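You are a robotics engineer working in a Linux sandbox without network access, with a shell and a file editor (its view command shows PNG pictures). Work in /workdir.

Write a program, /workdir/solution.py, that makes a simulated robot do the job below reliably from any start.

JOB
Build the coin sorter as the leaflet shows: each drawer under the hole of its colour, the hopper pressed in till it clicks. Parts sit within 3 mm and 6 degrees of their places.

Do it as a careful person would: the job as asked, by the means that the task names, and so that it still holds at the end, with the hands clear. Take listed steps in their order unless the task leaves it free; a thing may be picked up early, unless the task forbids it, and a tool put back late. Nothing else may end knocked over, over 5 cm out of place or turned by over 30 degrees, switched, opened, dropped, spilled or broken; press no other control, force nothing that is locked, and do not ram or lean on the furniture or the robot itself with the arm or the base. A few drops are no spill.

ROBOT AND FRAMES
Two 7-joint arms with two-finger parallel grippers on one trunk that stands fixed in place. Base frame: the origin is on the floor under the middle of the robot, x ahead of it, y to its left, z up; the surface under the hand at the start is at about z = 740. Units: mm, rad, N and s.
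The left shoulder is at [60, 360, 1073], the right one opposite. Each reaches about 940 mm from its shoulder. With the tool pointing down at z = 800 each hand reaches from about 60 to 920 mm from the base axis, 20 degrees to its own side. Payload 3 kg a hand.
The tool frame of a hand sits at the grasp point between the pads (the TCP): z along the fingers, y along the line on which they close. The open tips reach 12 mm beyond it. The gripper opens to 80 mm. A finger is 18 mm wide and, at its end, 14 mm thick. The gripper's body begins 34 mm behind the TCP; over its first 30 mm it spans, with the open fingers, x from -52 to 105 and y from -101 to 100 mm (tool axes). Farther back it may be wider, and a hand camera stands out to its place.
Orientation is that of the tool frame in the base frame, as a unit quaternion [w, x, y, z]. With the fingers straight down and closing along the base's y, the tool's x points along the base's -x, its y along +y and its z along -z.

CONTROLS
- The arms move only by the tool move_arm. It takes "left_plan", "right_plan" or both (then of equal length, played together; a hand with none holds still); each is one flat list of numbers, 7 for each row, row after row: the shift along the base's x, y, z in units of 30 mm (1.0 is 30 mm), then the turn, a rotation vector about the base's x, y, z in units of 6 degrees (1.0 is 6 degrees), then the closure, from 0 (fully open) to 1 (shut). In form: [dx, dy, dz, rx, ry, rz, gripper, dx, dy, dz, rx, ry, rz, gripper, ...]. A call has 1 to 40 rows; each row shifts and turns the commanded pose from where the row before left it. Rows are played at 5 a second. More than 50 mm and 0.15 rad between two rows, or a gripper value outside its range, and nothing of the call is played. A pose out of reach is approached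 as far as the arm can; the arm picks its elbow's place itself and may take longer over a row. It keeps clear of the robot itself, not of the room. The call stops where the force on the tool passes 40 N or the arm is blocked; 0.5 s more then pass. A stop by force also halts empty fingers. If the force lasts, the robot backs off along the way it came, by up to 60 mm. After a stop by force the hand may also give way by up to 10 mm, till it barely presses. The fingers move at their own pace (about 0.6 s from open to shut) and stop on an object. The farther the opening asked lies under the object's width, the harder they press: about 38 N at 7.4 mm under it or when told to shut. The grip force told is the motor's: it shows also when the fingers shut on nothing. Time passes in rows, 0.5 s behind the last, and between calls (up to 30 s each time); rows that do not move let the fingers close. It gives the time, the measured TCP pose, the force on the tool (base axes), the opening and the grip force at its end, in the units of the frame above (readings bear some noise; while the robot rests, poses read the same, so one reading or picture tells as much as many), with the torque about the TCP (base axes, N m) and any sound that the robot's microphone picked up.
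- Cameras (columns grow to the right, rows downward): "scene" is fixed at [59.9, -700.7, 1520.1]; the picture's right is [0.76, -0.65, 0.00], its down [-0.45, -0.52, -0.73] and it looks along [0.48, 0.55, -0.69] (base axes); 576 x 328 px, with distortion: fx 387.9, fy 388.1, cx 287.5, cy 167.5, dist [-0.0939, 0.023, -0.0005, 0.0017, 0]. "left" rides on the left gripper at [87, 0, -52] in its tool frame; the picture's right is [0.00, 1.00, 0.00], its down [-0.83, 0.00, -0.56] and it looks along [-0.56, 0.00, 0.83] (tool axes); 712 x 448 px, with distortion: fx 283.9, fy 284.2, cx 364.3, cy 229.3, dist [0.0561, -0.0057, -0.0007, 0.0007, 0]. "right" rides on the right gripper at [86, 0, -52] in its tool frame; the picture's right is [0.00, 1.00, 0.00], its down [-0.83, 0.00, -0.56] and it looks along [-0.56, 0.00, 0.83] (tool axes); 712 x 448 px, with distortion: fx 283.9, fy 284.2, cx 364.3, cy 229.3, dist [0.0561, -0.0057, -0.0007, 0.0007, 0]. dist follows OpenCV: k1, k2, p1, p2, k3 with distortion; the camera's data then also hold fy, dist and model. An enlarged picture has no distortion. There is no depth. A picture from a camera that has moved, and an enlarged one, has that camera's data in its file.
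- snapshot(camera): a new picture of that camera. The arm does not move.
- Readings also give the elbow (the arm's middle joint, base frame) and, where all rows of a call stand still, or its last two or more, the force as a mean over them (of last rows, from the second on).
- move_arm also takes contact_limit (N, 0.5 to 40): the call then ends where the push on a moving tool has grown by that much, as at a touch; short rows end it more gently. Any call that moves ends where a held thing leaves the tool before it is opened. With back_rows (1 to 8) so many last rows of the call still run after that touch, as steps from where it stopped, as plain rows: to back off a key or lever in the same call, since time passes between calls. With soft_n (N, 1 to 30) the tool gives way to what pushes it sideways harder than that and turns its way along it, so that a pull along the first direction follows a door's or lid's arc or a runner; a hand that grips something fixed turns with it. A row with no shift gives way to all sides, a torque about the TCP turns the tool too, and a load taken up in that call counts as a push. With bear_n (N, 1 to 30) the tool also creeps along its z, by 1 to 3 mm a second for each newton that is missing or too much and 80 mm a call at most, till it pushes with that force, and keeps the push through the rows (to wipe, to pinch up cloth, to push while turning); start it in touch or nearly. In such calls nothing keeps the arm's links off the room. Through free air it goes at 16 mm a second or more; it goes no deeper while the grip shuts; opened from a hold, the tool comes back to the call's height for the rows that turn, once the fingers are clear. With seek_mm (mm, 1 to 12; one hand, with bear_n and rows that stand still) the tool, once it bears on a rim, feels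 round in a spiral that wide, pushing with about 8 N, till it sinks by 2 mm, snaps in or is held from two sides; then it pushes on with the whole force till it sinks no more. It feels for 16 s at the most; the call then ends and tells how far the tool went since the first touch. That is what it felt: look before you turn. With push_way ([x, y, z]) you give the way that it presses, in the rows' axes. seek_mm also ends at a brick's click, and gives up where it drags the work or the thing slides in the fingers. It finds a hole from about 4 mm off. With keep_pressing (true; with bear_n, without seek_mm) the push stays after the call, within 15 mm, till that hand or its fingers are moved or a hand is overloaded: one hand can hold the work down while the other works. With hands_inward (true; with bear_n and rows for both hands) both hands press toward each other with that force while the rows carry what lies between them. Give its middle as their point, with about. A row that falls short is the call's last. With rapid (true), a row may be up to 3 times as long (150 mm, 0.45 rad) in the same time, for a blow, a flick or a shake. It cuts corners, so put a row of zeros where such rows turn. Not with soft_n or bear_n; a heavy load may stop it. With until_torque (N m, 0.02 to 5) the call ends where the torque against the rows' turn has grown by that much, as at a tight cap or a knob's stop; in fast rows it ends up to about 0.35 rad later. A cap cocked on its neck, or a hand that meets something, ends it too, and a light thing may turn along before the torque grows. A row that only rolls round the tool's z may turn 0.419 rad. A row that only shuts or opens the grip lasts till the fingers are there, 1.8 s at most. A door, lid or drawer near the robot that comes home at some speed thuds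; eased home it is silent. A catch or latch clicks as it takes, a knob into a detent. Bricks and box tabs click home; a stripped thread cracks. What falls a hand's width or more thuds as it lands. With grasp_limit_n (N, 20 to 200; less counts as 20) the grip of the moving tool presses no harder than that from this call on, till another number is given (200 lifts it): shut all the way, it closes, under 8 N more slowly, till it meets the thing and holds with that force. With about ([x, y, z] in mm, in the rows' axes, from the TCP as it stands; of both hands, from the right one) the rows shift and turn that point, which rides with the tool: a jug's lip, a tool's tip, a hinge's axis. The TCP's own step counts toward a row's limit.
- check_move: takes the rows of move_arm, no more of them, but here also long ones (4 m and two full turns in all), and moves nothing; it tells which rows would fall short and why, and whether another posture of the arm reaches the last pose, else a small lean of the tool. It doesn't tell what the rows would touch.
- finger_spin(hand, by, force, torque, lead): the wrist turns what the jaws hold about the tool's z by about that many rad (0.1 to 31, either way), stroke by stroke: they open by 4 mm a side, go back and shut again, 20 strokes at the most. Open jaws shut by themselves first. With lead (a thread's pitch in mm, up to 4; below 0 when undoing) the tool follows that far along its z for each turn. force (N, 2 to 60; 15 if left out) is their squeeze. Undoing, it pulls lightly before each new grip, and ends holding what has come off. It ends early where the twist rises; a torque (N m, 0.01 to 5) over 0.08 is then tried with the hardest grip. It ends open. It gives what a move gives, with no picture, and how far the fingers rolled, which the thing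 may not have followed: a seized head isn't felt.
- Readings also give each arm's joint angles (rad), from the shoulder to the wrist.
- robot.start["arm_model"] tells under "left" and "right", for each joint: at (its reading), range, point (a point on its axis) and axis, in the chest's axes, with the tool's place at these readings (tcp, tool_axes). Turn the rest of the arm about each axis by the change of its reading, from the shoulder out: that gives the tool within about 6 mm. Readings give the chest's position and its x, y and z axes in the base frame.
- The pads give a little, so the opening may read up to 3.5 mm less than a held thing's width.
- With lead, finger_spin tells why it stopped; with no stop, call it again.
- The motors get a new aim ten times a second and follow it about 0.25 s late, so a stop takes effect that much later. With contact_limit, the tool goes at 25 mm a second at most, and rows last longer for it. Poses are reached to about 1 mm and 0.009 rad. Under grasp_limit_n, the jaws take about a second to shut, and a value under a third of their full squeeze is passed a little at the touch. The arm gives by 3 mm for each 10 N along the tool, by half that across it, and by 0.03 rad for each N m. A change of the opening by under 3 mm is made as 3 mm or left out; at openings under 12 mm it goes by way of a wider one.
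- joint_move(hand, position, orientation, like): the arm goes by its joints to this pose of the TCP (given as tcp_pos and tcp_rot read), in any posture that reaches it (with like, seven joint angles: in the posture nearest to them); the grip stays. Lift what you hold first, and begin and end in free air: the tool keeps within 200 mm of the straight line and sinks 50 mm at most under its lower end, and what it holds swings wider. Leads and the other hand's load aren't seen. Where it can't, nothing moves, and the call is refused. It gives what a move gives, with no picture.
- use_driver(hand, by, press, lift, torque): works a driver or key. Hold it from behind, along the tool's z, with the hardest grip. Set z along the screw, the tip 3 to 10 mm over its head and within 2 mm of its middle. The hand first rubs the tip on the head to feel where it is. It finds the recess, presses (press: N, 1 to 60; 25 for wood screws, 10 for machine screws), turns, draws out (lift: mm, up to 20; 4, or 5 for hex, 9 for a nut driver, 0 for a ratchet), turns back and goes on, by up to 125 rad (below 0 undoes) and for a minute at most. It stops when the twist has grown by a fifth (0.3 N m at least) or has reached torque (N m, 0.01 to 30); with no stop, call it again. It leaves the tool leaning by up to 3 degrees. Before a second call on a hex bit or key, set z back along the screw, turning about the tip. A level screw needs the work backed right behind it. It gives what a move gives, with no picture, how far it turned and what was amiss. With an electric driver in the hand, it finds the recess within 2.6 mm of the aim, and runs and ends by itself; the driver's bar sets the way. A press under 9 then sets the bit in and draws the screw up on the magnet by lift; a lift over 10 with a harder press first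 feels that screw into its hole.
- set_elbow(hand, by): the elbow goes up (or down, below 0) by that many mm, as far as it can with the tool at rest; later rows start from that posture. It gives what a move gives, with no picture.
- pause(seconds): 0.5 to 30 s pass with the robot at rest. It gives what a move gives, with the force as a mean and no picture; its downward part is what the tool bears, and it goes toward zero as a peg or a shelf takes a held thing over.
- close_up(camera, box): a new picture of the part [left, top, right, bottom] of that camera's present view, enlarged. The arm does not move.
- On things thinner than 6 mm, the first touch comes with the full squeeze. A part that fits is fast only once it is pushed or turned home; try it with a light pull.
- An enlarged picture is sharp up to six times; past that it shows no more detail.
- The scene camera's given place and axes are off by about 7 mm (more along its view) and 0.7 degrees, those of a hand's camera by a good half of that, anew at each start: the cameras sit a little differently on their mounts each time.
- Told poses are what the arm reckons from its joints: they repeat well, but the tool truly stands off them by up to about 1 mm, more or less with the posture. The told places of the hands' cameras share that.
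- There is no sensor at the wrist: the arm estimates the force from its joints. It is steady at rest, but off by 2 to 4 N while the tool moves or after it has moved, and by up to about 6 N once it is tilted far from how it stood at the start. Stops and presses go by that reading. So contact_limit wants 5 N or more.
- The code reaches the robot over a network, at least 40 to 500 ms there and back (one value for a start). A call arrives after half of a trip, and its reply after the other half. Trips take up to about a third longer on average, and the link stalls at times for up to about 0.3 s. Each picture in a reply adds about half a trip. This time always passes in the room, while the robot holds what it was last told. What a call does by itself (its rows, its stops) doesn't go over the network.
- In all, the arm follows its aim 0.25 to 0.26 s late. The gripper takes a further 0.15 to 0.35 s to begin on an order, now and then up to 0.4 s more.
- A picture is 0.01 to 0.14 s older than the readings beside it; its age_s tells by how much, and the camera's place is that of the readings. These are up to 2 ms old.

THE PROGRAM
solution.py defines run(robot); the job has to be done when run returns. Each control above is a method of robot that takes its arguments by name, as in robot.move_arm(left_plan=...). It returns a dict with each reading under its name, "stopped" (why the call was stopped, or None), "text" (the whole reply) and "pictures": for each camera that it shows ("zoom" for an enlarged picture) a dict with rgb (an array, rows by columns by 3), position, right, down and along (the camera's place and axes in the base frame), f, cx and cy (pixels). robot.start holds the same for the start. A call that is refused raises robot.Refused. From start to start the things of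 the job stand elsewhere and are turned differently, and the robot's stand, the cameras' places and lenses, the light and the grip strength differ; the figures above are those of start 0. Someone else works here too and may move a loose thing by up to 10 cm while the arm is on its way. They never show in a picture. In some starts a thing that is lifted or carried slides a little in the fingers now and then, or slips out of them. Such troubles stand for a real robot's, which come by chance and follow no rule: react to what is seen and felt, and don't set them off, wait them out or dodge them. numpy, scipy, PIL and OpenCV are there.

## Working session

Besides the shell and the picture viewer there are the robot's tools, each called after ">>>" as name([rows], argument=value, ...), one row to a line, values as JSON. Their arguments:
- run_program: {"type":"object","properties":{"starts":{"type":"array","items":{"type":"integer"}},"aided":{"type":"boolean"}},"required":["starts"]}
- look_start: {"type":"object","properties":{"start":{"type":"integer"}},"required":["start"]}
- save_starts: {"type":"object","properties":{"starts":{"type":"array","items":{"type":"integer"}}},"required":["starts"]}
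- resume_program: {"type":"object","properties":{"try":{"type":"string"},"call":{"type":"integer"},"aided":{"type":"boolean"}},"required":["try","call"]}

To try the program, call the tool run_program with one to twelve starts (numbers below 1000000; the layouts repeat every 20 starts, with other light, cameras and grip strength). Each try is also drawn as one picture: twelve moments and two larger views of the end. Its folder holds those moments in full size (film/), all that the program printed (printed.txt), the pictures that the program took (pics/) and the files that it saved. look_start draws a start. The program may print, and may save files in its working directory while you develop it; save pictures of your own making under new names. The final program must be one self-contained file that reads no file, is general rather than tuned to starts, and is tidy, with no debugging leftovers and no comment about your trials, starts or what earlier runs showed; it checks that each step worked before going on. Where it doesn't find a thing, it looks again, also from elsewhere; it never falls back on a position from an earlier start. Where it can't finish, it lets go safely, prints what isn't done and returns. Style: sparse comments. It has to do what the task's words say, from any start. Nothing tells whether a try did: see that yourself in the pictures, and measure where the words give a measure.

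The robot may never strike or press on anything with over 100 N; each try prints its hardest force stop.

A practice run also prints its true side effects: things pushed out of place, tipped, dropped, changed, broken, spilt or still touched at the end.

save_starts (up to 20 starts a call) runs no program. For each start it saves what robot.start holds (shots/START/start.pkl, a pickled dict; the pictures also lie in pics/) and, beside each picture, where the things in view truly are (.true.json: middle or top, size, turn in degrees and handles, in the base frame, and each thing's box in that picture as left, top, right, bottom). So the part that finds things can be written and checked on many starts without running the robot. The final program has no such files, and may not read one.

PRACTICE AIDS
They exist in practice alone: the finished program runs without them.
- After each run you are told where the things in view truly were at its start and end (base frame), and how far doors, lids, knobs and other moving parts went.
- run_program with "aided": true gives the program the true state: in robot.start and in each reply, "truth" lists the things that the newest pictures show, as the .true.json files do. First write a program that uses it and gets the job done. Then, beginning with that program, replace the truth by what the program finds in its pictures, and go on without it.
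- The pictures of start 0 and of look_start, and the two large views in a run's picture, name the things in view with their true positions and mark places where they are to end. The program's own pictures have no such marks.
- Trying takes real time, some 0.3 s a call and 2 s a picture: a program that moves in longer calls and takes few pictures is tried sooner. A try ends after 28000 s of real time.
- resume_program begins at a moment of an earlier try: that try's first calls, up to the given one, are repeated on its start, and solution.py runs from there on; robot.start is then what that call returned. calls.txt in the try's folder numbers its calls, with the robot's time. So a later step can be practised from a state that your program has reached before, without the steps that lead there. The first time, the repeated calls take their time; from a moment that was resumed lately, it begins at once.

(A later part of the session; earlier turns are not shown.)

```bash
cd /workdir; cat src/50_cell.py; cat src/20_kit.py
```

```text
# ---------------------------------------------------------------- the work place

LIFTS = (0, 25, 50, 85, 130, 210)


class Cell:
    """What is known of the place, and safe travel in it."""

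    def __init__(self, robot):
        self.robot = robot
        self.left, self.right = Arm(robot, "left"), Arm(robot, "right")
        self.case = None
        self.poses = {}

    def other(self, arm):
        return self.left if arm is self.right else self.right

    def things(self, *without):
        """Boxes of the case and of the parts that lie or sit somewhere."""
        parts = [T @ part.boxes for part, T in self.poses.items() if part not in without]
        return np.vstack([self.case @ CASE.boxes, *parts])

    def obstacles(self, *without):
        if self.case is None:
            return np.array([box((200, 1200), (-900, 900), (0, TABLE + 160))])
        leaflet = at(124, 0, MAT - 7) @ ry(24) @ box((0, 80), (-360, 360), (0, 295))
        return np.vstack([self.things(*without), self.case @ BOARD, [self.case @ leaflet]])

    def around(self, arm):
        idle = self.other(arm)
        return np.vstack([self.obstacles(), idle.body(idle.joints)])

    def is_clear(self, bulk, poses, margin, obstacles):
        return all(clearance(T @ bulk, obstacles, margin + 1) > margin for T in poses)

    def arm_is_clear(self, arm, joints, obstacles, margin):
        return all(clearance(arm.body(q), obstacles, margin + 1) > margin for q in joints)

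    def turnings(self, arm, T, obstacles, joints=None):
        """Poses near T, in a clear line from it, where a longer way can begin or end, each with the height of the load."""
        bulk, found = arm.bulk(), []
        gap = clearance(T @ bulk, obstacles)
        plain = grid((0, -50, -100), (0,), -85, -45, *LIFTS) if arm.held else grid((0,), (0,), *LIFTS)
        for shifts in (plain, grid((0, -70), (0, 80 * arm.side), 10, 70, 130)):
            for shift in shifts:
                turning, steep = at(*shift) @ T, not shift[:2].any() and shift[2] >= 0
                height, margin = 0, min(1.5, gap - 0.5) if steep else np.clip(gap - 0.5, 1.5, 10)
                if arm.held:
                    load = put(inv(self.case) @ turning @ arm.hold, arm.held.points)
                    height = load[:, 2].min() - MAT
                    if height < 38 or shift[0] and load[:, 0].mean() < -155:
                        continue
                if joints is not None and arm.solve(turning, joints[None], 14, comfort=0)[1][0] < 0:
                    continue
                if clearance(turning @ bulk, obstacles) > 14 and self.is_clear(bulk, route([T, turning], 15), margin, obstacles):
                    found.append((turning, height))
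            if len(found) > 2:
                break
        return found

    def ways(self, arm, T, then):
        """Clear ways to T, each a row of poses and, for a swing by the joints, the posture it ends in.

        Short ones that keep a load low come first. A load that needs another posture is turned
        as the joints would turn it, but kept on the straight line.
        """
        options, here, bulk, obstacles = arm.postures(T, then), arm.pose, arm.bulk(), self.around(arm)
        if not options or clearance(T @ bulk, obstacles) < 1:
            return
        kinds, plans, tight, tries = {("straight", 0): 1.0}, [], [], Counter()
        for k in range(len(options[:3])):
            kinds.update({("guided", k): 1.2 + k / 2, ("swing", k): 2.5 + k} if arm.held else {("swing", k): 1.5 + k / 2})
        starts, ends = self.turnings(arm, here, obstacles, arm.joints), self.turnings(arm, T, obstacles)
        for (start, first), (end, last) in itertools.product(starts, ends):
            legs = norm(np.diff([P[:3, 3] for P in (here, start, end, T)], axis=0), axis=1)
            toll = legs @ (40 + np.array((first, max(first, last), last)))
            plans += [(toll * factor, [start, end], kind) for kind, factor in kinds.items()]
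        for _, stops, (kind, k) in sorted(plans, key=lambda plan: plan[0]):
            if tries[kind, k] > (5 if arm.held else 0):
                continue
            if kind != "straight":
                (q0,), (room0,) = arm.solve(stops[0], arm.joints[None], 14, comfort=0)
                (q1,), (room1,) = arm.solve(stops[1], options[k][1][None], 14, comfort=0)
                span = np.abs(q1 - q0).max()
                if room0 < 0 or room1 < 0.03:
                    continue
                if kind == "swing":
                    path = np.linspace(q0, q1, int(span / 0.08) + 2)
                    if self.arm_is_clear(arm, [*path[2::5], *path], obstacles, 22):
                        if arm.held and not self.arm_is_clear(arm, path, obstacles, 35):
                            tight.append((stops, q1))
                        else:
                            yield stops, q1
                    continue
                turns = arm.forward(np.linspace(q0, q1, int(span / 0.9) + 2))[0]
                turns[:, :3, 3] = np.linspace(stops[0][:3, 3], stops[1][:3, 3], len(turns))
                stops = [stops[0], *turns[1:-1], stops[1]]
            if norm(delta(*stops[:2])[1]) < 170 and self.is_clear(bulk, route(stops, 20), 14, obstacles):
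                path, room = arm.follow(route(stops, 30), arm.follow(route([here, stops[0]], 40), arm.joints[None])[0][-1])
                rest, left = arm.follow(route([stops[-1], T, *then], 40), path[-1])
                if min(room, left) < 0.1 or arm.strain(rest[-1], left) > options[k][0] + (1.2 if arm.held else 0.4):
                    tries[kind, k] += 1
                elif self.arm_is_clear(arm, path[:, 0], obstacles, 10):
                    yield stops, None
        yield from tight

    def take_way(self, arm, ways, T):
        """Go to T by the first of the ways that the robot accepts; False if there is none."""
        for (start, *stops), q in ways:
            try:
                done = (near(arm.pose, start, 2, 2) or arm.move(start)) and (
                    all(arm.move(stop, 200) for stop in stops) if q is None else arm.swing(stops[-1], q))
            except self.robot.Refused:
                continue
            if done and (near(stops[-1], T, 2, 2) or arm.move(T)) and near(arm.pose, T, 6, 3):
                return True
            raise Trouble(f"the {arm.name} arm did not get through: {arm.reply['stopped']}")
        return False

    def travel(self, arm, T, then=(), later=()):
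        """Bring the tool to T through free air, in a posture that also reaches the poses in then and, if it can, in later."""
        def ways(goal, onward=(), count=4):
            return itertools.islice(self.ways(arm, goal, onward), count)

        plain, far = arm.postures(T, then), arm.postures(T, [*then, *later]) if later else []
        if plain and far and far[0][0] < plain[0][0] + 0.8 and self.take_way(arm, ways(T, [*then, *later], 1), T):
            return
        if plain and self.take_way(arm, ways(T, then), T):
            return
        if near(arm.pose, T, 30, 15) and self.is_clear(arm.bulk(), route([arm.pose, T]), 2, self.obstacles()):
            if self.take_way(arm, [([arm.pose, T], None)], T):
                return
        if plain and self.turnings(arm, T, self.around(arm)):
            for hub in (at(450, 230 * arm.side, TABLE + 330) @ DOWN, arm.parking):
                if not near(arm.pose, hub, 30, 20) and self.take_way(arm, ways(hub), hub) and self.take_way(arm, ways(T, then), T):
                    return
        raise Trouble(f"the {arm.name} arm has no clear way")

    def park(self, arm):
        if not near(arm.pose, arm.parking, 30, 20):
            self.travel(arm, arm.parking)

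    def view_from(self, arm, target, distance, directions, points=None):
        """A picture from the first of the (yaw, slant) directions that the arm can take up."""
        for yaw, slant in directions:
            try:
                self.travel(arm, aimed(target, distance, yaw, slant))
            except Trouble:
                continue
            return arm.look(points)
        raise Trouble(f"the {arm.name} camera cannot get a view")

    def find_case(self, arm):
        level = TABLE + 7 - MAT
        for x, y in ((620, -60), (480, -150), (760, -100), (600, 150), (600, -300)):
            view = self.view_from(arm, (x, y, level), 420, [(0, 16), (0, 30)])
            for T in find_dots(view, level):
                T, score = search(CASE, spread(T, T, x=(6, 2), y=(6, 2), c=(3, 1.5)), [view], blur=2.0)
                if score > 0.55:
                    self.case = T
                    return
        raise Trouble("the case is not in sight")

    def calibrate(self, arm):
        """Find how the hand's camera sits on its mount, and the case, from several views."""
        self.park(self.other(arm))
        marks = arm.sight_fingers()
        if marks is not None:
            arm.mount = at(*(marks[1] - marks[0]).mean(0))
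        if self.case is None:
            self.find_case(arm)
        seen = []
        for distance, yaw, slant in ((330, 0, 16), (260, 0, 46), (300, -70, 26), (260, 180, 0), (300, 50, 30),
                                     (330, -40, 40), (300, -25, 28), (380, -10, 35)):
            try:
                view = self.view_from(arm, put(self.case, (0, 0, 45)), distance, [(yaw * arm.side, slant)],
                                      corners(self.case @ CASE.boxes))
            except Trouble:
                continue
            across = at(*self.case[:3, 3] - view.eye) @ view.pose
            T, score = search(CASE, spread(self.case, across, x=(12, 2), y=(12, 2), z=(10, 5)), [view], blur=2.0)
            if score > 0.55:
                seen.append((view.told, inv(view.pose) @ T))
                arm.mount, self.case = solve_mount(seen, marks, self.case)
            if len(seen) == 4:
                return
        if len(seen) < 2:
            raise Trouble(f"the {arm.name} camera could not be calibrated")


def solve_mount(seen, marks, case):
    """The camera's offset and the level case pose that agree best with all sightings."""
    def unpack(v):
        return twist(v[:3], v[3:6]), at(*v[6:9]) @ rz(v[9])

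    def misfit(v):
        mount, T = unpack(v)
        errors = [np.r_[delta(T, told @ mount @ sighting)] / np.repeat((0.6, 0.12), 3) for told, sighting in seen]
        if marks is not None:
            errors.append(((put(mount, marks[0]) - marks[1]) / (0.1, 0.05, 0.3)).ravel())
        return np.concatenate([*errors, v[:3] / 5, v[3:6] / 0.5])

    first = np.r_[np.zeros(6), case[:3, 3], delta(np.eye(4), case)[1][2]]
    return unpack(least_squares(misfit, first, loss="soft_l1", f_scale=2).x)


# ---------------------------------------------------------------- the kit

class Shape:
    """Solid boxes, and points with directions along the edges that a camera can see."""

    def __init__(self):
        self.boxes, self.points, self.ways = NOTHING, np.zeros((0, 3)), np.zeros((0, 3))

    def solid(self, xs, ys, zs):
        self.boxes = np.vstack([self.boxes, [box(xs, ys, zs)]])

    def edges(self, *path, step=3.0):
        for a, b in itertools.pairwise(np.array(path, float)):
            n = max(2, round(norm(b - a) / step))
            t = np.linspace(0, 1, n + 2)[1:-1, None]
            self.points = np.vstack([self.points, a + t * (b - a)])
            self.ways = np.vstack([self.ways, [(b - a) / norm(b - a)] * n])

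    def outline(self, polygon, z, step=3.0):
        self.edges(*[(x, y, z) for x, y in [*polygon, polygon[0]]], step=step)

    def prism(self, polygon, zs, step=3.0):
        for z in zs:
            self.outline(polygon, z, step)
        for x, y in polygon:
            self.edges((x, y, zs[0]), (x, y, zs[1]), step=step)

    def ring(self, x, y, z, radius, aspect=1.0, n=28):
        a = np.arange(n) * 2 * np.pi / n
        ways = np.c_[-np.sin(a), aspect * np.cos(a), 0 * a]
        self.points = np.vstack([self.points, radius * np.c_[np.cos(a), aspect * np.sin(a), 0 * a] + (x, y, z)])
        self.ways = np.vstack([self.ways, ways / norm(ways, axis=1)[:, None]])


def rectangle(xs, ys):
    return [(xs[0], ys[0]), (xs[1], ys[0]), (xs[1], ys[1]), (xs[0], ys[1])]


MAT, RIM = -10.2, 107.7
BAYS = {"green": 59.33, "yellow": 0.0, "red": -59.33}
DOTS_X, SLOT_X, SLOT_Y = -35.95, 12.85, 29.65


def case_shape():
    s = Shape()
    s.solid((-45, 44.8), (-92.7, 92.7), (MAT, 0))
    s.solid((38.8, 44.8), (-92.7, 92.7), (0, RIM))
    s.edges((-22, 92.7, 0), (-45, 92.7, 0), (-45, -92.7, 0), (-22, -92.7, 0), step=4)
    s.edges((-22, 86.8, 0), (38.8, 86.8, 0), (38.8, -86.8, 0), (-22, -86.8, 0), step=6)
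    s.outline([(-22, 92.7), (44.8, 92.7), (44.8, -92.7), (-22, -92.7),
               (-22, -86.8), (38.8, -86.8), (38.8, 86.8), (-22, 86.8)], RIM, step=5)
    for side in (1, -1):
        s.solid((-22, 44.8), (side * 86.8, side * 92.7), (0, RIM))
        s.solid((-21.2, -18.1), (side * 81.9, side * 86.8), (30, RIM))
        s.solid((-14.1, -10.9), (side * 81.9, side * 86.8), (30, RIM))
        s.edges((-22, side * 86.8, 28), (-22, side * 86.8, 0), (-22, side * 92.7, 0),
                (-22, side * 92.7, RIM), step=5)
        s.outline(rectangle((-2.28, 27.95), (side * SLOT_Y - 2.13, side * SLOT_Y + 2.13)), 0)
    for y in BAYS.values():
        s.ring(DOTS_X, y, 0, 5.89, 1.5, 20)
    return s


def finger_marks():
    """The borders of the black pads on the open fingers, in the tool frame."""
    s = Shape()
    for a, b in (((9.05, 49.15, 10.8), (9.55, 49.1, -4.3)), ((7.9, 47.95, -6.1), (-8, 47.95, -6.1)),
                 ((9.1, 47.9, -6), (8.4, 54, -5.7)), ((6.65, 40, 11.1), (7.9, 53.5, 10.4))):
        for side in (1, -1):
            s.edges(*np.array([a, b]) * (1, side, 1), step=1.5)
    return s


def slotted(block):
    """The four walls of a holder."""
    x, y = 1 - 5 / block[0, 0], 1 - 4.6 / block[1, 1]
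    return [block @ box(xs, ys, (-1, 1)) for side in (1, -1)
            for xs, ys in (((side * x, side), (-1, 1)), ((-1, 1), (side * y, side)))]


CASE, FINGER_MARKS = case_shape(), finger_marks()
HOLDERS = {"tall divider": at(46.2, 164.6) @ box((-7.3, 7.3), (-30.7, 30.7), (MAT, 8.5)),
           "short divider": at(-38.7, 164.6) @ box((-7.3, 7.3), (-30.7, 30.7), (MAT, 8.5)),
           "pane": at(65.8, -262.0) @ box((-6.8, 6.8), (-90.8, 90.8), (MAT, 5.8))}
BOARD = np.array(
    [box((-214, 96), (-380, 380), (MAT - 7, MAT)), box((-300, 500), (-800, 800), (MAT - 200, MAT - 7))]
    + [wall for block in HOLDERS.values() for wall in slotted(block)]
    + [at(-119, y) @ box((-15, 15), (-4, 4), (MAT, MAT + 11)) for y in (182, 312)]
    + [at(-44, y) @ box((-25, 25), (-4, 4), (MAT, MAT + 10)) for y in (-226, -298)])


def grid(xs, ys, *zs):
    return np.array(list(itertools.product(xs, ys, zs)), float)


def circle(x, y, z, radius, n=10):
    a = np.arange(n) * 2 * np.pi / n
    return np.c_[np.cos(a), np.sin(a), 0 * a] * radius + (x, y, z)


Grasp = namedtuple("Grasp", "pose width opening cost")


def pinch(point, yaw, tilt, width, opening, cost=0.0):
    """A grasp from above, turned by yaw; a positive tilt lifts the camera's side of the hand."""
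    return Grasp(at(*point) @ rz(yaw) @ ry(tilt) @ DOWN, width, opening, cost)


class Part(Shape):
    """A piece of the kit.

    seat is its place in the case frame; stations are the shifts from there at which it is lined up
    on the way in, and run_in those it is then pushed through.
    grasps can put it in; sites lists (points, axis, width) where it can be pinched at all.
    twins are the turns that leave it as it is.
    paint lists (points, colour, weight): where it shows a colour or, if the weight is negative, must not.
    """
    paint, stored, lying, round, twins, contrast = (), None, 0.0, False, (np.eye(4),), 10.0
    colour, opaque, watch, foot, turns, landmark, play = "pale", True, (), 0.0, (0, 45, -45), CASE, 2.2

    def __init__(self, name, seat, stations, run_in):
        super().__init__()
        self.name, self.seat, self.stations, self.run_in = name, seat, np.array(stations), np.array(run_in)

    def keep_in_holder(self, pose, holder):
        """The part starts in a holder of the board; stand is what shows of the two."""
        self.stored, self.stand, self.foot = pose, Shape(), -self.points[:, 2].min()
        if self.opaque:
            self.stand.boxes, self.stand.points, self.stand.ways = self.boxes, self.points, self.ways
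        for a, b in itertools.pairwise(put(inv(pose) @ holder, CUBE[[1, 3, 7, 5, 1]])):
            self.stand.edges(a, b, step=norm(b - a) / 30)


class Divider(Part):
    """Origin between the tips of its ears, x along the sheet."""
    contrast, watch, twins = 7.0, ((95, 55), (85, 50), (75, 45)), (np.eye(4), rz(180))

    def __init__(self, name, height, side):
        super().__init__(name, at(SLOT_X, side * SLOT_Y, height),
                         [(-66, 0, height - 13), (-0.3, 0, height - 13)], [(-0.3, 0, -1)])
        self.solid((-25.5, 25.5), (-2, 2), (-height, -9))
        self.solid((-13.5, 13.5), (-2, 2), (-height - 9, -height))
        half = [(0, -9), (19.3, -9), (19.3, -3), (21.2, 0), (25.5, 0), (25.5, -height),
                (14.9, -height), (14.9, -height - 6.5), (12.4, -height - 9), (0, -height - 9)]
        for side in (1, -1):
            self.solid((side * 19.9, side * 25.5), (-2, 2), (-9, 0))
            for y in (2, -2):
                self.edges(*[(side * x, y, z) for x, z in half])
            self.edges((side * 25.5, -2, 0), (side * 25.5, 2, 0), step=1)
        self.keep_in_holder(at(*HOLDERS[name][:2, 3], MAT + 11 + height) @ rz(-90), HOLDERS[name])
        self.grasps = [pinch((-19, 0, -17), 180, tilt, 4, 22, abs(tilt - 64) / 5) for tilt in (64, 60, 68, 56)]
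        self.sites = [(grid((-17, 0, 17), (0,), -17, -height / 2, 8 - height), 1, 4),
                      (grid((0,), (0,), *np.linspace(-18, 9 - height, 5)), 0, 51), ([(0, 0, -height - 5)], 0, 29.8)]


class Ramp(Part):
    """Origin under its middle, x from the green end to the red."""
    turns, play = (-90, -45, 0), 3.0
    HOLES = {"green": (-43.5, 11.0), "yellow": (7.5, 12.5), "red": (58.5, 14.0)}

    def __init__(self):
        super().__init__("ramp", at(SLOT_X, 0, 61.5) @ rz(-90) @ ry(15.1) @ at(-2),
                         [(-74, 3, 80), (0, 3, 78), (0, 0, 29)], [(0, 0, -2)])
        self.solid((-86, 86), (-18.9, 18.9), (0, 3.2))
        for side in (1, -1):
            self.solid((-86, 86), (side * 16, side * 18.9), (0, 15))
            self.outline(rectangle((-86, 86), (side * 16, side * 18.9)), 15, 5)
            self.edges((-86, side * 18.9, 15), (-86, side * 18.9, 0), (86, side * 18.9, 0), (86, side * 18.9, 15), step=5)
            self.edges((side * 86, -16, 3.2), (side * 86, 16, 3.2))
        self.paint = [(grid((-80, -70, -20, 32, 82), (-9, 0, 9), 3), "grey", 2),
                      (grid(range(-80, 81, 16), (-17.5, 17.5), 12), "grey", 1),
                      (np.r_[grid(range(-80, 81, 20), (-29, 29), 7), grid((-95, 95), (-9, 0, 9), 3)], "grey", -1)]
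        for colour, (x, radius) in self.HOLES.items():
            self.ring(x, 0, 3.2, radius)
            self.ring(x, 0, 3.2, radius + 5)
            self.paint.append((circle(x, 0, 3.2, radius + 2.2, 8), colour, 1))
        self.grasps = [pinch((x, -17.45, 17 + abs(tilt) / 9), yaw, tilt, 2.9, 18, abs(x + 15) / 20 + abs(tilt) / 6 + yaw / 90)
                       for x in (-10, -15, -20, -45, -52, -60) for yaw in (0, 180) for tilt in (0, -8, 8)]
        xs = range(-72, 73, 18)
        self.sites = [(grid(xs, (0,), 4, 10), 1, 37.8), (grid(xs, (-17.45, 17.45), 11), 1, 2.9),
                      (grid(xs, (-16, 16), 7.5), 2, 15), (grid((-78, 80), (0,), 1.6), 2, 3.2)]


class Pane(Part):
    """Origin on the middle of its top edge, x along the sheet."""
    opaque, contrast, play, watch = False, 6.0, (2.2, 8, 2.2), ((25, 62), (35, 55), (45, 55))
    twins = [at(z=-37.5) @ turn @ at(z=37.5) for turn in (np.eye(4), rx(180), ry(180), rz(180))]

    def __init__(self):
        super().__init__("pane", at(-16.1, 0, 32.5 + 75) @ rz(90), [(-40, 0, 86), (0, 0, 84)], [(0, 0, -1)])
        self.solid((-85.7, 85.7), (-1.5, 1.5), (-75, 0))
        self.prism(rectangle((-85.7, 85.7), (-1.5, 1.5)), (-75, 0))
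        self.keep_in_holder(at(*HOLDERS["pane"][:2, 3], MAT + 2 + 75) @ rz(90), HOLDERS["pane"])
        self.grasps = [pinch((0, 0, -11), yaw, 0, 3, 22, yaw / 90) for yaw in (0, 180)]
        self.sites = [(grid(range(-76, 77, 38), (0,), -9, -66), 1, 3), (grid(range(-66, 67, 22), (0,), -37.5), 2, 75)]


class Drawer(Part):
    """Origin under the middle of its tray, the handle toward -x."""

    def __init__(self, colour):
        super().__init__(colour + " drawer", at(12.1, BAYS[colour], 0), [(-66.3, 0, 38)],
                         [(-63.3, 0, -0.3), (-40, 0, -0.3), (0.6, 0, 0)])
        self.colour = colour
        self.solid((-27, 27), (-23.65, 23.65), (0, 3))
        for side in (1, -1):
            self.solid((-27, 22), (side * 23.55, side * 26.65), (0, 28))
            self.solid((side * 23.9, side * 27), (-23.65, 23.65), (0, 28))
        self.solid((-43.7, -27), (-4, 4), (5.7, 26.3))
        self.prism([(-27, -26.65), (22, -26.65), (27, -23.65), (27, 23.65), (22, 26.65), (-27, 26.65)], (0, 28))
        self.outline(rectangle((-23.9, 23.9), (-23.55, 23.55)), 28)
        self.prism(rectangle((-43.7, -27), (-4, 4)), (5.7, 26.3), 2)
        self.paint = [(grid((-24, -8, 8, 24), (-24, -8, 8, 24), 27), colour, 3),
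                      (grid((-41, -37, -33), (0,), 24), colour, 1),
                      (grid((-41, -36), (-22, -13, 13, 22), 20), colour, -1),
                      (np.r_[grid((-20, 0, 20), (-35, 35), 20), grid((35,), (-20, 0, 20), 20)], colour, -2)]
        self.grasps = [pinch((-42.5, 0, z), 180, tilt, 8, 24, abs(tilt - 34) / 3 + (z - 20) / 3)
                       for tilt in (34, 31, 37) for z in (20, 23)]
        self.sites = [(grid((-15, 0, 12), (0,), 7, 21), 1, 53.3), (grid((0,), (-16, 16), 7, 21), 0, 54),
                      (grid((-8, 8), (-25.1, 25.1), 22), 1, 3.1), (grid((25.5,), (0,), 22), 0, 3.1),
                      (grid((-39,), (0,), 12, 20), 1, 8), (grid((-10, 10), (-23, 23), 14), 2, 28)]


class Lid(Part):
    """Origin under the middle of its plate."""
    HOLE, colour, lying, foot, turns = (1.5, 59.8), "card", 10.0, 6.0, (0, 90)

    def __init__(self):
        super().__init__("lid", at(11.5, 0, RIM), [(-86, 0, 16), (0, 0, 14)], [(0, 0, -1)])
        self.solid((-33.5, 33.5), (-92.7, 92.7), (0, 6))
        self.solid((-1.5, 4.5), (-21, 13), (6, 56))
        self.prism(rectangle((-33.5, 33.5), (-92.7, 92.7)), (0, 6), 4)
        self.ring(*self.HOLE, 6, 17.7, n=40)
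        self.paint = [(grid((-28, 28), range(-87, 88, 29), 6), "card", 2),
                      (np.r_[circle(*self.HOLE, 6, 24), circle(1.5, -60, 6, 10, 5)], "card", 2),
                      (circle(*self.HOLE, 5, 9, 6), "card", -1.5),
                      (np.r_[grid((-41, 41), range(-87, 88, 29), 4), grid((-20, 0, 20), (-100, 100), 4)], "card", -2)]
        self.grasps = [pinch((1.5, -3.8, 27), yaw, tilt, 6, 26, tilt / 8 + (yaw > 0)) for yaw in (-90, 90) for tilt in (0, 12)]
        self.sites = [(grid((1.5,), (-3.8,), 27), 0, 6), (grid((0,), range(-75, 76, 25), 3), 0, 67),
                      (np.r_[grid((-26, 26), (-75, -40, 0, 35), 3), grid((0,), (-85, 85), 3)], 2, 6)]


class Hopper(Part):
    """Origin under its neck."""
    colour, round, play, twins = "orange", True, 4.0, [rz(turn) for turn in range(0, 360, 30)]

    def __init__(self, lid):
        super().__init__("hopper", lid.seat @ at(*lid.HOLE), [(-80, 0, 18), (0, 0, 16)], [(0, 0, 1.5)])
        self.landmark = Shape()
        self.landmark.boxes, self.landmark.points, self.landmark.ways = lid.seat @ lid.boxes, put(lid.seat, lid.points), lid.ways
        wall = [box((24.3, 26.4), (-6, 6), (20, 29.7)), box((15, 17), (-4, 4), (0, 6)),
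                at(20.5, 0, 13) @ ry(34) @ box((-1, 1), (-5, 5), (-8.5, 8.5))]
        self.boxes = np.vstack([rz(turn) @ np.array(wall) for turn in range(0, 360, 30)])
        self.ring(0, 0, 30, 27, n=48)
        self.ring(0, 0, 30, 23.8, n=48)
        self.ring(0, 0, 0, 14.4, n=32)
        self.paint = [(circle(0, 0, 30, 25, 16), "orange", 2), (circle(0, 0, 25, 36, 12), "orange", -1)]
        self.grasps = [pinch((0, 0, 26), yaw, 0, 54, 74, abs(yaw + 60) / 60) for yaw in (-60, -90, 60, 90)]
        self.sites = [([(0, 0, 26)], 1, 54)]


TALL, SHORT = Divider("tall divider", 78, 1), Divider("short divider", 62, -1)
RAMP, PANE, LID = Ramp(), Pane(), Lid()
HOPPER = Hopper(LID)
DRAWERS = [Drawer(colour) for colour in BAYS]
LOOSE = [RAMP, *DRAWERS, LID, HOPPER]
ORDER = [SHORT, TALL, RAMP, PANE, *DRAWERS, LID, HOPPER]
```

View /workdir/m.png

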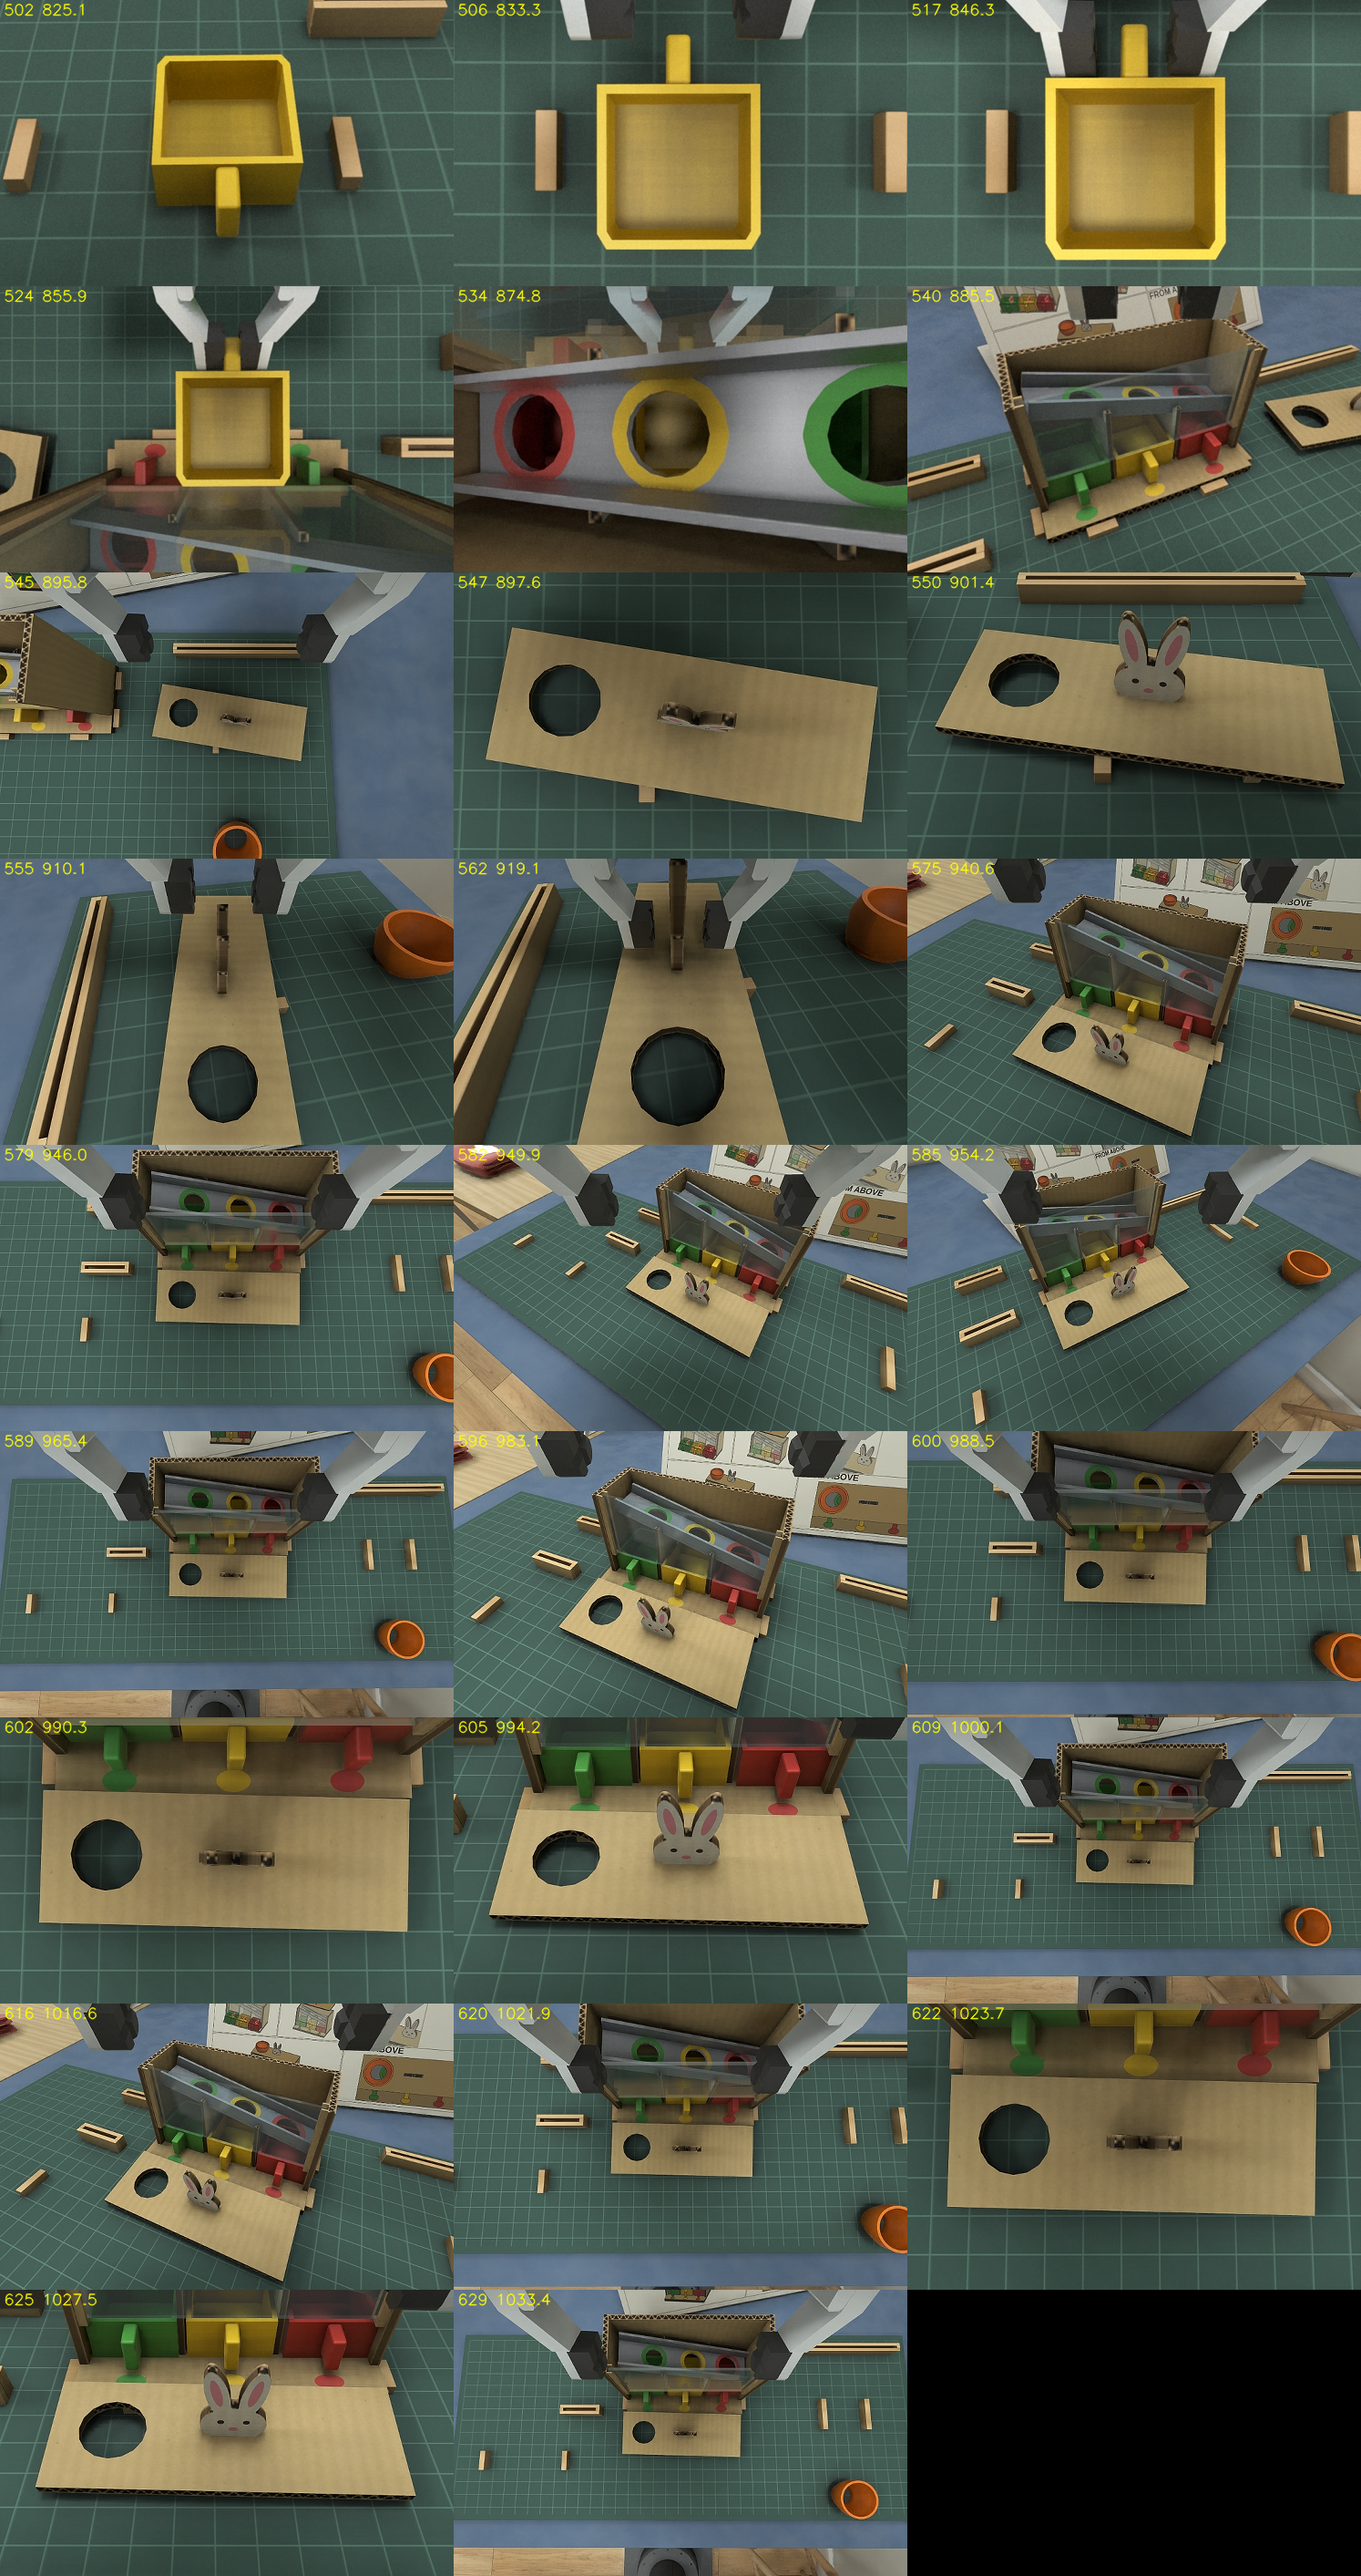

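```bash
cd /workdir; cat src/80_build.py src/90_run.py; cat dev/mc.py
```

```text
# ---------------------------------------------------------------- building

FROM_FRONT = ((22, 48), (0, 48), (22, 38), (0, 34))
BIASES = np.array(((0, 0, 0), (0, 0, 0), (0, 0.7, 0), (0, -0.7, 0), (-0.7, 0, 0), (0.7, 0, 0)))
PATIENCE = 3
Watch = namedtuple("Watch", "arm frame backdrop")


class Builder(Handler):

    def anchor(self, view, landmark, hiders, follow=False):
        """Set a view's camera pose by where it shows the landmark; with follow, keep track of a pushed board."""
        slack = (2, 2, 2, 0.15, 0.15, 0.4)
        T, score = fit(landmark, self.case, [view], hiders, 3.5, slack)
        for enough, reach, turn in ((0.8, 24, 4), (0.6, 66, 8)):
            if score < enough:
                guesses = spread(self.case, self.case, x=(reach, 2), y=(reach, 2), c=(turn, turn / 4))
                pushed = search(landmark, guesses, [view], hiders, 2.0, slack=slack)
                T, score = pushed if pushed[1] > score + 0.05 and pushed[1] > 1.3 - enough else (T, score)
        if score < 0.5:
            raise Trouble("the case is not where it was")
        move, turn = delta(self.case, T)
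        if follow and (norm(move[:2]) > 3 or abs(turn[2]) > 0.8):
            shift = nudged(self.case, move * (1, 1, 0), turn * (0, 0, 1)) @ inv(self.case)
            self.case, self.poses = shift @ self.case, {part: shift @ pose for part, pose in self.poses.items()}
        view.place(self.case @ inv(T) @ view.pose)

    def check_case(self):
        """Look whether the board has been pushed."""
        arm, middle = self.free_camera(self.case[:3, 3]), put(self.case, (0, 0, 45))
        view = self.view_from(arm, middle, 280, FROM_FRONT, middle + CUBE * (80, 130, 60))
        self.anchor(view, CASE, self.things(PANE)[len(CASE.boxes):], follow=True)

    def gauge(self, arm, watch, doubt):
        """Measure the hand against the case, then the part in the hand, as far as these are in view."""
        part, hand = arm.held, arm.pose @ hand_boxes(arm.width)
        landmark, boxes = part.landmark, arm.held_pose() @ part.boxes
        hiders = np.vstack([self.things(LID)[len(CASE.boxes):], boxes])
        views = [arm.look(np.r_[corners(boxes), put(self.case, landmark.points)])]
        if len(views[0].visible_edges(landmark, self.case, hiders)[0]) > 40:
            self.anchor(views[0], landmark, hiders, follow=True)
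            arm.drift = views[0].pose @ inv(views[0].told @ arm.mount)
        views[0].place(arm.drift @ views[0].told @ arm.mount)
        if watch:
            views.insert(0, watch.arm.look(frame=watch.frame))
            views[0].hands = np.vstack([views[0].hands, hand])
            self.anchor(views[0], landmark, hiders)
            views[0].rgb -= watch.backdrop
        if len(views[0].visible_edges(part, arm.held_pose(), self.things())[0]) > 30:
            self.find_hold(arm, views, doubt)

    def aim(self, arm, shift):
        """The tool pose that holds the part this far from its seat."""
        return inv(arm.drift) @ self.case @ at(*shift) @ arm.held.seat @ inv(arm.hold)

    def is_home(self, part, T):
        move, turn = delta(part.seat, inv(self.case) @ T)
        return norm(move / part.play) < 1 and norm(turn[:2] if part.round else turn) < 3

    def way_in(self, part):
        return [self.case @ at(*shift) @ part.seat for shift in (*part.stations, *part.run_in)]

    def post(self, arm):
        """Put the free hand where its camera will see the held part go in, and note what is behind."""
        part, watcher, first = arm.held, self.other(arm), self.way_in(arm.held)[0]
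        for rise in (0, 45):
            if part.watch and put(inv(self.case), arm.held_pose()[:3, 3])[1] * arm.side < 100:
                with suppress(Trouble):
                    self.travel(arm, at(-40, 190 * arm.side, rise) @ first @ inv(arm.hold))
        busy = np.vstack([NOTHING, *(arm.body(q) for _, q in arm.postures(first @ inv(arm.hold))[:1])])
        for distance, (yaw, slant) in itertools.product((300, 350, 400), part.watch):
            T = aimed(put(at(z=-12) @ first, part.points.mean(0)), distance, -yaw * watcher.side, slant)
            if all(clearance(watcher.body(q), busy) > 25 for _, q in watcher.postures(T)[:1]):
                with suppress(Trouble):
                    self.travel(watcher, T)
                    frame = watcher.frame(np.r_[corners(first @ part.boxes), put(self.case, CASE.points)])
                    return Watch(watcher, frame, watcher.look(frame=frame).rgb)
        self.park(watcher)
        return None

    def line_up(self, arm, watch):
        """Bring the part to its first station; False if it has slid so that it cannot go in."""
        part, way = arm.held, self.way_in(arm.held)
        for _ in range(5):
            if not near(arm.pose, self.aim(arm, part.stations[0]), 8, 5):
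                if not self.fits(arm, part, arm.grasp._replace(pose=inv(arm.hold)), way):
                    return False
                self.travel(arm, self.aim(arm, part.stations[0]), [T @ inv(arm.hold) for T in way[1:]])
            arm.settle(self.aim(arm, part.stations[0]), 1.0, 0.5)
            self.gauge(arm, watch, 3.0)
            if near(arm.pose, self.aim(arm, part.stations[0]), 3, 1.5):
                arm.settle(self.aim(arm, part.stations[0]))
                return True
        raise Trouble(f"the {part.name} cannot be lined up")

    def slide_in(self, arm, watch, bias):
        """One go from the first station to the seat; True if the part got there."""
        part = arm.held
        for shift in part.stations[1:]:
            arrived = arm.creep(self.aim(arm, shift), 25)
            self.gauge(arm, watch, 0.05)
            if not arrived or not near(arm.pose, self.aim(arm, shift), 6, 4):
                return False
            arm.settle(self.aim(arm, shift))
        if bias.any():
            arm.settle(self.aim(arm, part.stations[-1] + bias))
        for shift in part.run_in:
            if not arm.creep(self.aim(arm, shift + bias)):
                break
        self.gauge(arm, watch, 0.05)
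        return self.is_home(part, arm.held_pose())

    def insert(self, arm):
        """Put the held part in its seat and let go; False if it has to be taken anew."""
        part = arm.held
        arm.sounds.clear()
        watch = self.post(arm)
        for bias in BIASES:
            if not self.line_up(arm, watch):
                return False
            start = arm.pose
            try:
                if self.slide_in(arm, watch, bias):
                    self.let_go(arm)
                    return True
            except Trouble:
                start = at(z=35) @ start
            out = self.case[:3, np.abs(part.stations[-1]).argmax()]
            arm.move(at(*out * (out @ (start - arm.pose)[:3, 3])) @ arm.pose, 35)
            arm.move(start, 60)
        raise Trouble(f"the {part.name} does not go in")

    def inspect(self, arm, part):
        """Whether a part shows in its seat."""
        self.park(self.other(arm))
        views = []
        for side in (-arm.side, arm.side):
            seat = self.case @ part.seat
            views.append(self.view_from(arm, put(self.case, (0, 0, 55)), 250, [(yaw * side, slant) for yaw, slant in FROM_FRONT],
                                        corners(np.vstack([seat @ part.boxes, self.case @ CASE.boxes]))))
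            self.anchor(views[-1], CASE, np.vstack([self.things(part)[len(CASE.boxes):], seat @ part.boxes]), follow=True)
            seat = self.case @ part.seat
            T, score = fit(part, seat, views, self.things(part, PANE), 3.0, (1, 1, 1, 1, 1, 1), contrast=part.contrast)
            if score > 0.6 and self.is_home(part, T):
                self.poses[part] = seat
                return True
        self.lose(part, seat)
        return False

    def in_the_way(self, part):
        """A loose part that lies where this one or the hand must pass."""
        bulk = np.vstack([part.boxes, part.grasps[0].pose @ hand_boxes(part.grasps[0].width + 12)])
        for other in self.lying():
            if other is not part and room(bulk, self.way_in(part), self.poses[other] @ other.boxes) < 3:
                return other
        return None

    def direct(self, part):
        """An arm and a pick that bring a part from where it is straight to its seat, or None."""
        return None if self.in_the_way(part) else self.choose(part, self.picks(part, part.grasps, 2.5), self.way_in(part))

    def fetch(self, part):
        """The arm that holds a part so that it can go in; None if the part is found in its seat."""
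        for attempt in range(12):
            self.find_lost(part)
            if other := self.in_the_way(part):
                self.locate(other)
                if self.in_the_way(part) is other and not self.restage(other):
                    self.rake(other)
                continue
            if attempt > 1 or not self.is_stored(part):
                self.locate(part)
            if any(self.is_home(part, self.poses[part] @ twin) for twin in part.twins):
                return None
            direct = self.direct(part)
            if not direct and part in LOOSE and self.restage(part, way=self.way_in(part)):
                continue
            plan = direct or self.any_pick(part, self.way_in(part))
            if not plan:
                self.rake(part)
            elif self.take(part, *plan):
                return plan[0] if direct else self.regrasp(plan[0], self.way_in(part))
            elif part not in LOOSE:
                self.survey(part)
        raise Trouble(f"the {part.name} could not be taken")

    def press(self, arm):
        """Push the hopper down by its rim, harder and harder, till it clicks."""
        rims = [inv(arm.drift) @ self.case @ HOPPER.seat @ at(z=16) @ grasp.pose for grasp in HOPPER.grasps]
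        rim = min(rims, key=lambda T: norm(delta(arm.pose, T)[1]))
        arm.set_width(38)
        self.travel(arm, at(z=12) @ rim)
        arm.settle(at(z=8) @ rim)
        free = arm.force[2]
        arm.creep(at(z=1.5) @ rim)
        while not arm.clicked() and arm.force[2] - free < 30 and arm.pose[2, 3] > rim[2, 3] - 4:
            if not arm.rows(np.array((0, 0, -0.9)), np.zeros(3), 2):
                break
        arm.move(ABOVE @ rim, 40)
        return arm.clicked()

    def mount(self, part):
        arm = self.fetch(part)
        for _ in range(3):
            if arm is None or self.insert(arm):
                break
            arm = self.regrasp(arm, self.way_in(part))
        else:
            raise Trouble(f"the {part.name} keeps sliding in the hand")
        arm = arm or self.left
        if part is HOPPER and not self.press(arm):
            raise Trouble("the hopper does not click")
        if not self.inspect(arm, part):
            raise Trouble(f"the {part.name} is not in its seat")

    def empty_hands(self):
        for arm in (self.left, self.right):
            if arm.held:
                try:
                    arm.rest()
                    with suppress(Trouble):
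                        self.park(self.other(arm))
                    self.unload(arm)
                except Slipped:
                    self.lose(arm.held, arm.held_pose())
                    arm.held = None
                    arm.move(at(z=40) @ arm.pose, 60)

    def install(self, part):
        """Put one part in, beginning anew after each mishap."""
        reasons = []
        for _ in range(9):
            try:
                self.mount(part)
                self.missed.clear()
                return self.seated.append(part)
            except (Trouble, Slipped, self.robot.Refused) as mishap:
                reasons.append(str(mishap))
                self.empty_hands()
                if not isinstance(mishap, Slipped) and reasons.count(reasons[-1]) == PATIENCE:
                    break
                with suppress(Trouble):
                    self.check_case()
        raise Trouble(reasons[-1])

    def next_drawer(self):
        """The drawer that is nearest to the case among those that can go straight in."""
        rest = [drawer for drawer in DRAWERS if drawer not in self.seated]
        known = sorted((drawer for drawer in rest if drawer in self.poses), key=lambda d: -(inv(self.case) @ self.poses[d])[0, 3])
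        return next((drawer for drawer in known if self.direct(drawer)), (known or rest)[0])
def run(robot):
    builder = Builder(robot)
    try:
        builder.prepare()
        for part in ORDER:
            builder.install(builder.next_drawer() if part in DRAWERS else part)
    except (Trouble, Slipped, robot.Refused) as reason:
        rest = ", ".join(part.name for part in ORDER if part not in builder.seated)
        print(f"Stopped, because {reason}. Not in place: {rest}.")
    with suppress(Trouble, Slipped, robot.Refused):
        builder.empty_hands()
    for arm in (builder.left, builder.right, builder.left):
        with suppress(Trouble, Slipped, robot.Refused):
            builder.park(arm)

exec(open('/workdir/dev/lib.py').read())
import traceback
SP={'ramp':((-210,-30),(170,355)),'yellow drawer':((-200,-100),(50,170)),'red drawer':((-200,-100),(-50,50)),'green drawer':((-225,-100),(-320,-70)),'lid':((-165,10),(-320,-220)),'hopper':((-205,-110),(-300,-140))}
def layout(seed):
    rng=np.random.default_rng(seed); c=mock(cell('029_start23','prepared'))
    c.case=at(rng.choice([547,597,647,697,747]),rng.choice([-149,-99,-49,1]),757.3)
    c.poses={p:c.case@p.stored for p in (TALL,SHORT,PANE)}
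    for name in ('lid','ramp','green drawer','yellow drawer','red drawer','hopper'):
        p=SHAPES[name]
        for _ in range(3000):
            T=c.case@at(rng.uniform(*SP[name][0]),rng.uniform(*SP[name][1]),MAT+p.foot)@rz(rng.uniform(0,360))
            others=np.vstack([c.things(),c.case@BOARD[2:14]])
            cradle=clearance(T@p.boxes,c.case@BOARD[14:])
            if cradle<0:
                if p is LID: T=at(z=4)@T
                else: continue
            if clearance(T@p.boxes,others)>4 and corners(inv(c.case)@T@p.boxes)[:,0].min()>-262: break
        else: return layout(seed+100000)
        c.poses[p]=T
    return c
if __name__=='__main__':
  for seed in range(int(sys.argv[1]),int(sys.argv[2])):
    c=layout(seed); t=time.time(); ev=[]
    c.check_case=c.survey=lambda *a:None
    def lose(p,T,c=c): c.poses[p]=T; ev.append('drag '+p.name)
    c.lose=lose
    for n in ('lay_down','hand_over'):
        def g(arm,x,f=getattr(c,n),n=n):
            name=arm.held.name; r=f(arm,x)
            if r is not False: ev.append(n[:3]+' '+name)
            return r
        setattr(c,n,g)
    m=c.mount
    def mount(part):
        try: m(part)
        except Trouble as e: ev.append('TROUBLE '+part.name+': '+str(e)); raise
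    c.mount=mount
    def inspect(arm,part,c=c):
        c.park(c.other(arm)); c.view_from(arm,put(c.case,(0,0,55)),250,[(yaw*-arm.side,slant) for yaw,slant in FROM_FRONT]); return True
    c.inspect=inspect
    try:
        for a in (c.left,c.right): c.park(a)
        for part in ORDER: c.install(c.next_drawer() if part in DRAWERS else part)
        for a in (c.left,c.right): c.park(a)
        res='ok'
    except Trouble as e: res='FAIL '+str(e)
    except Exception: res='CRASH '+traceback.format_exc()[-400:]
    print(seed,c.case[:2,3],res,round(time.time()-t),'SHORT'*('SHORT' in c.trail),ev,flush=True)
```

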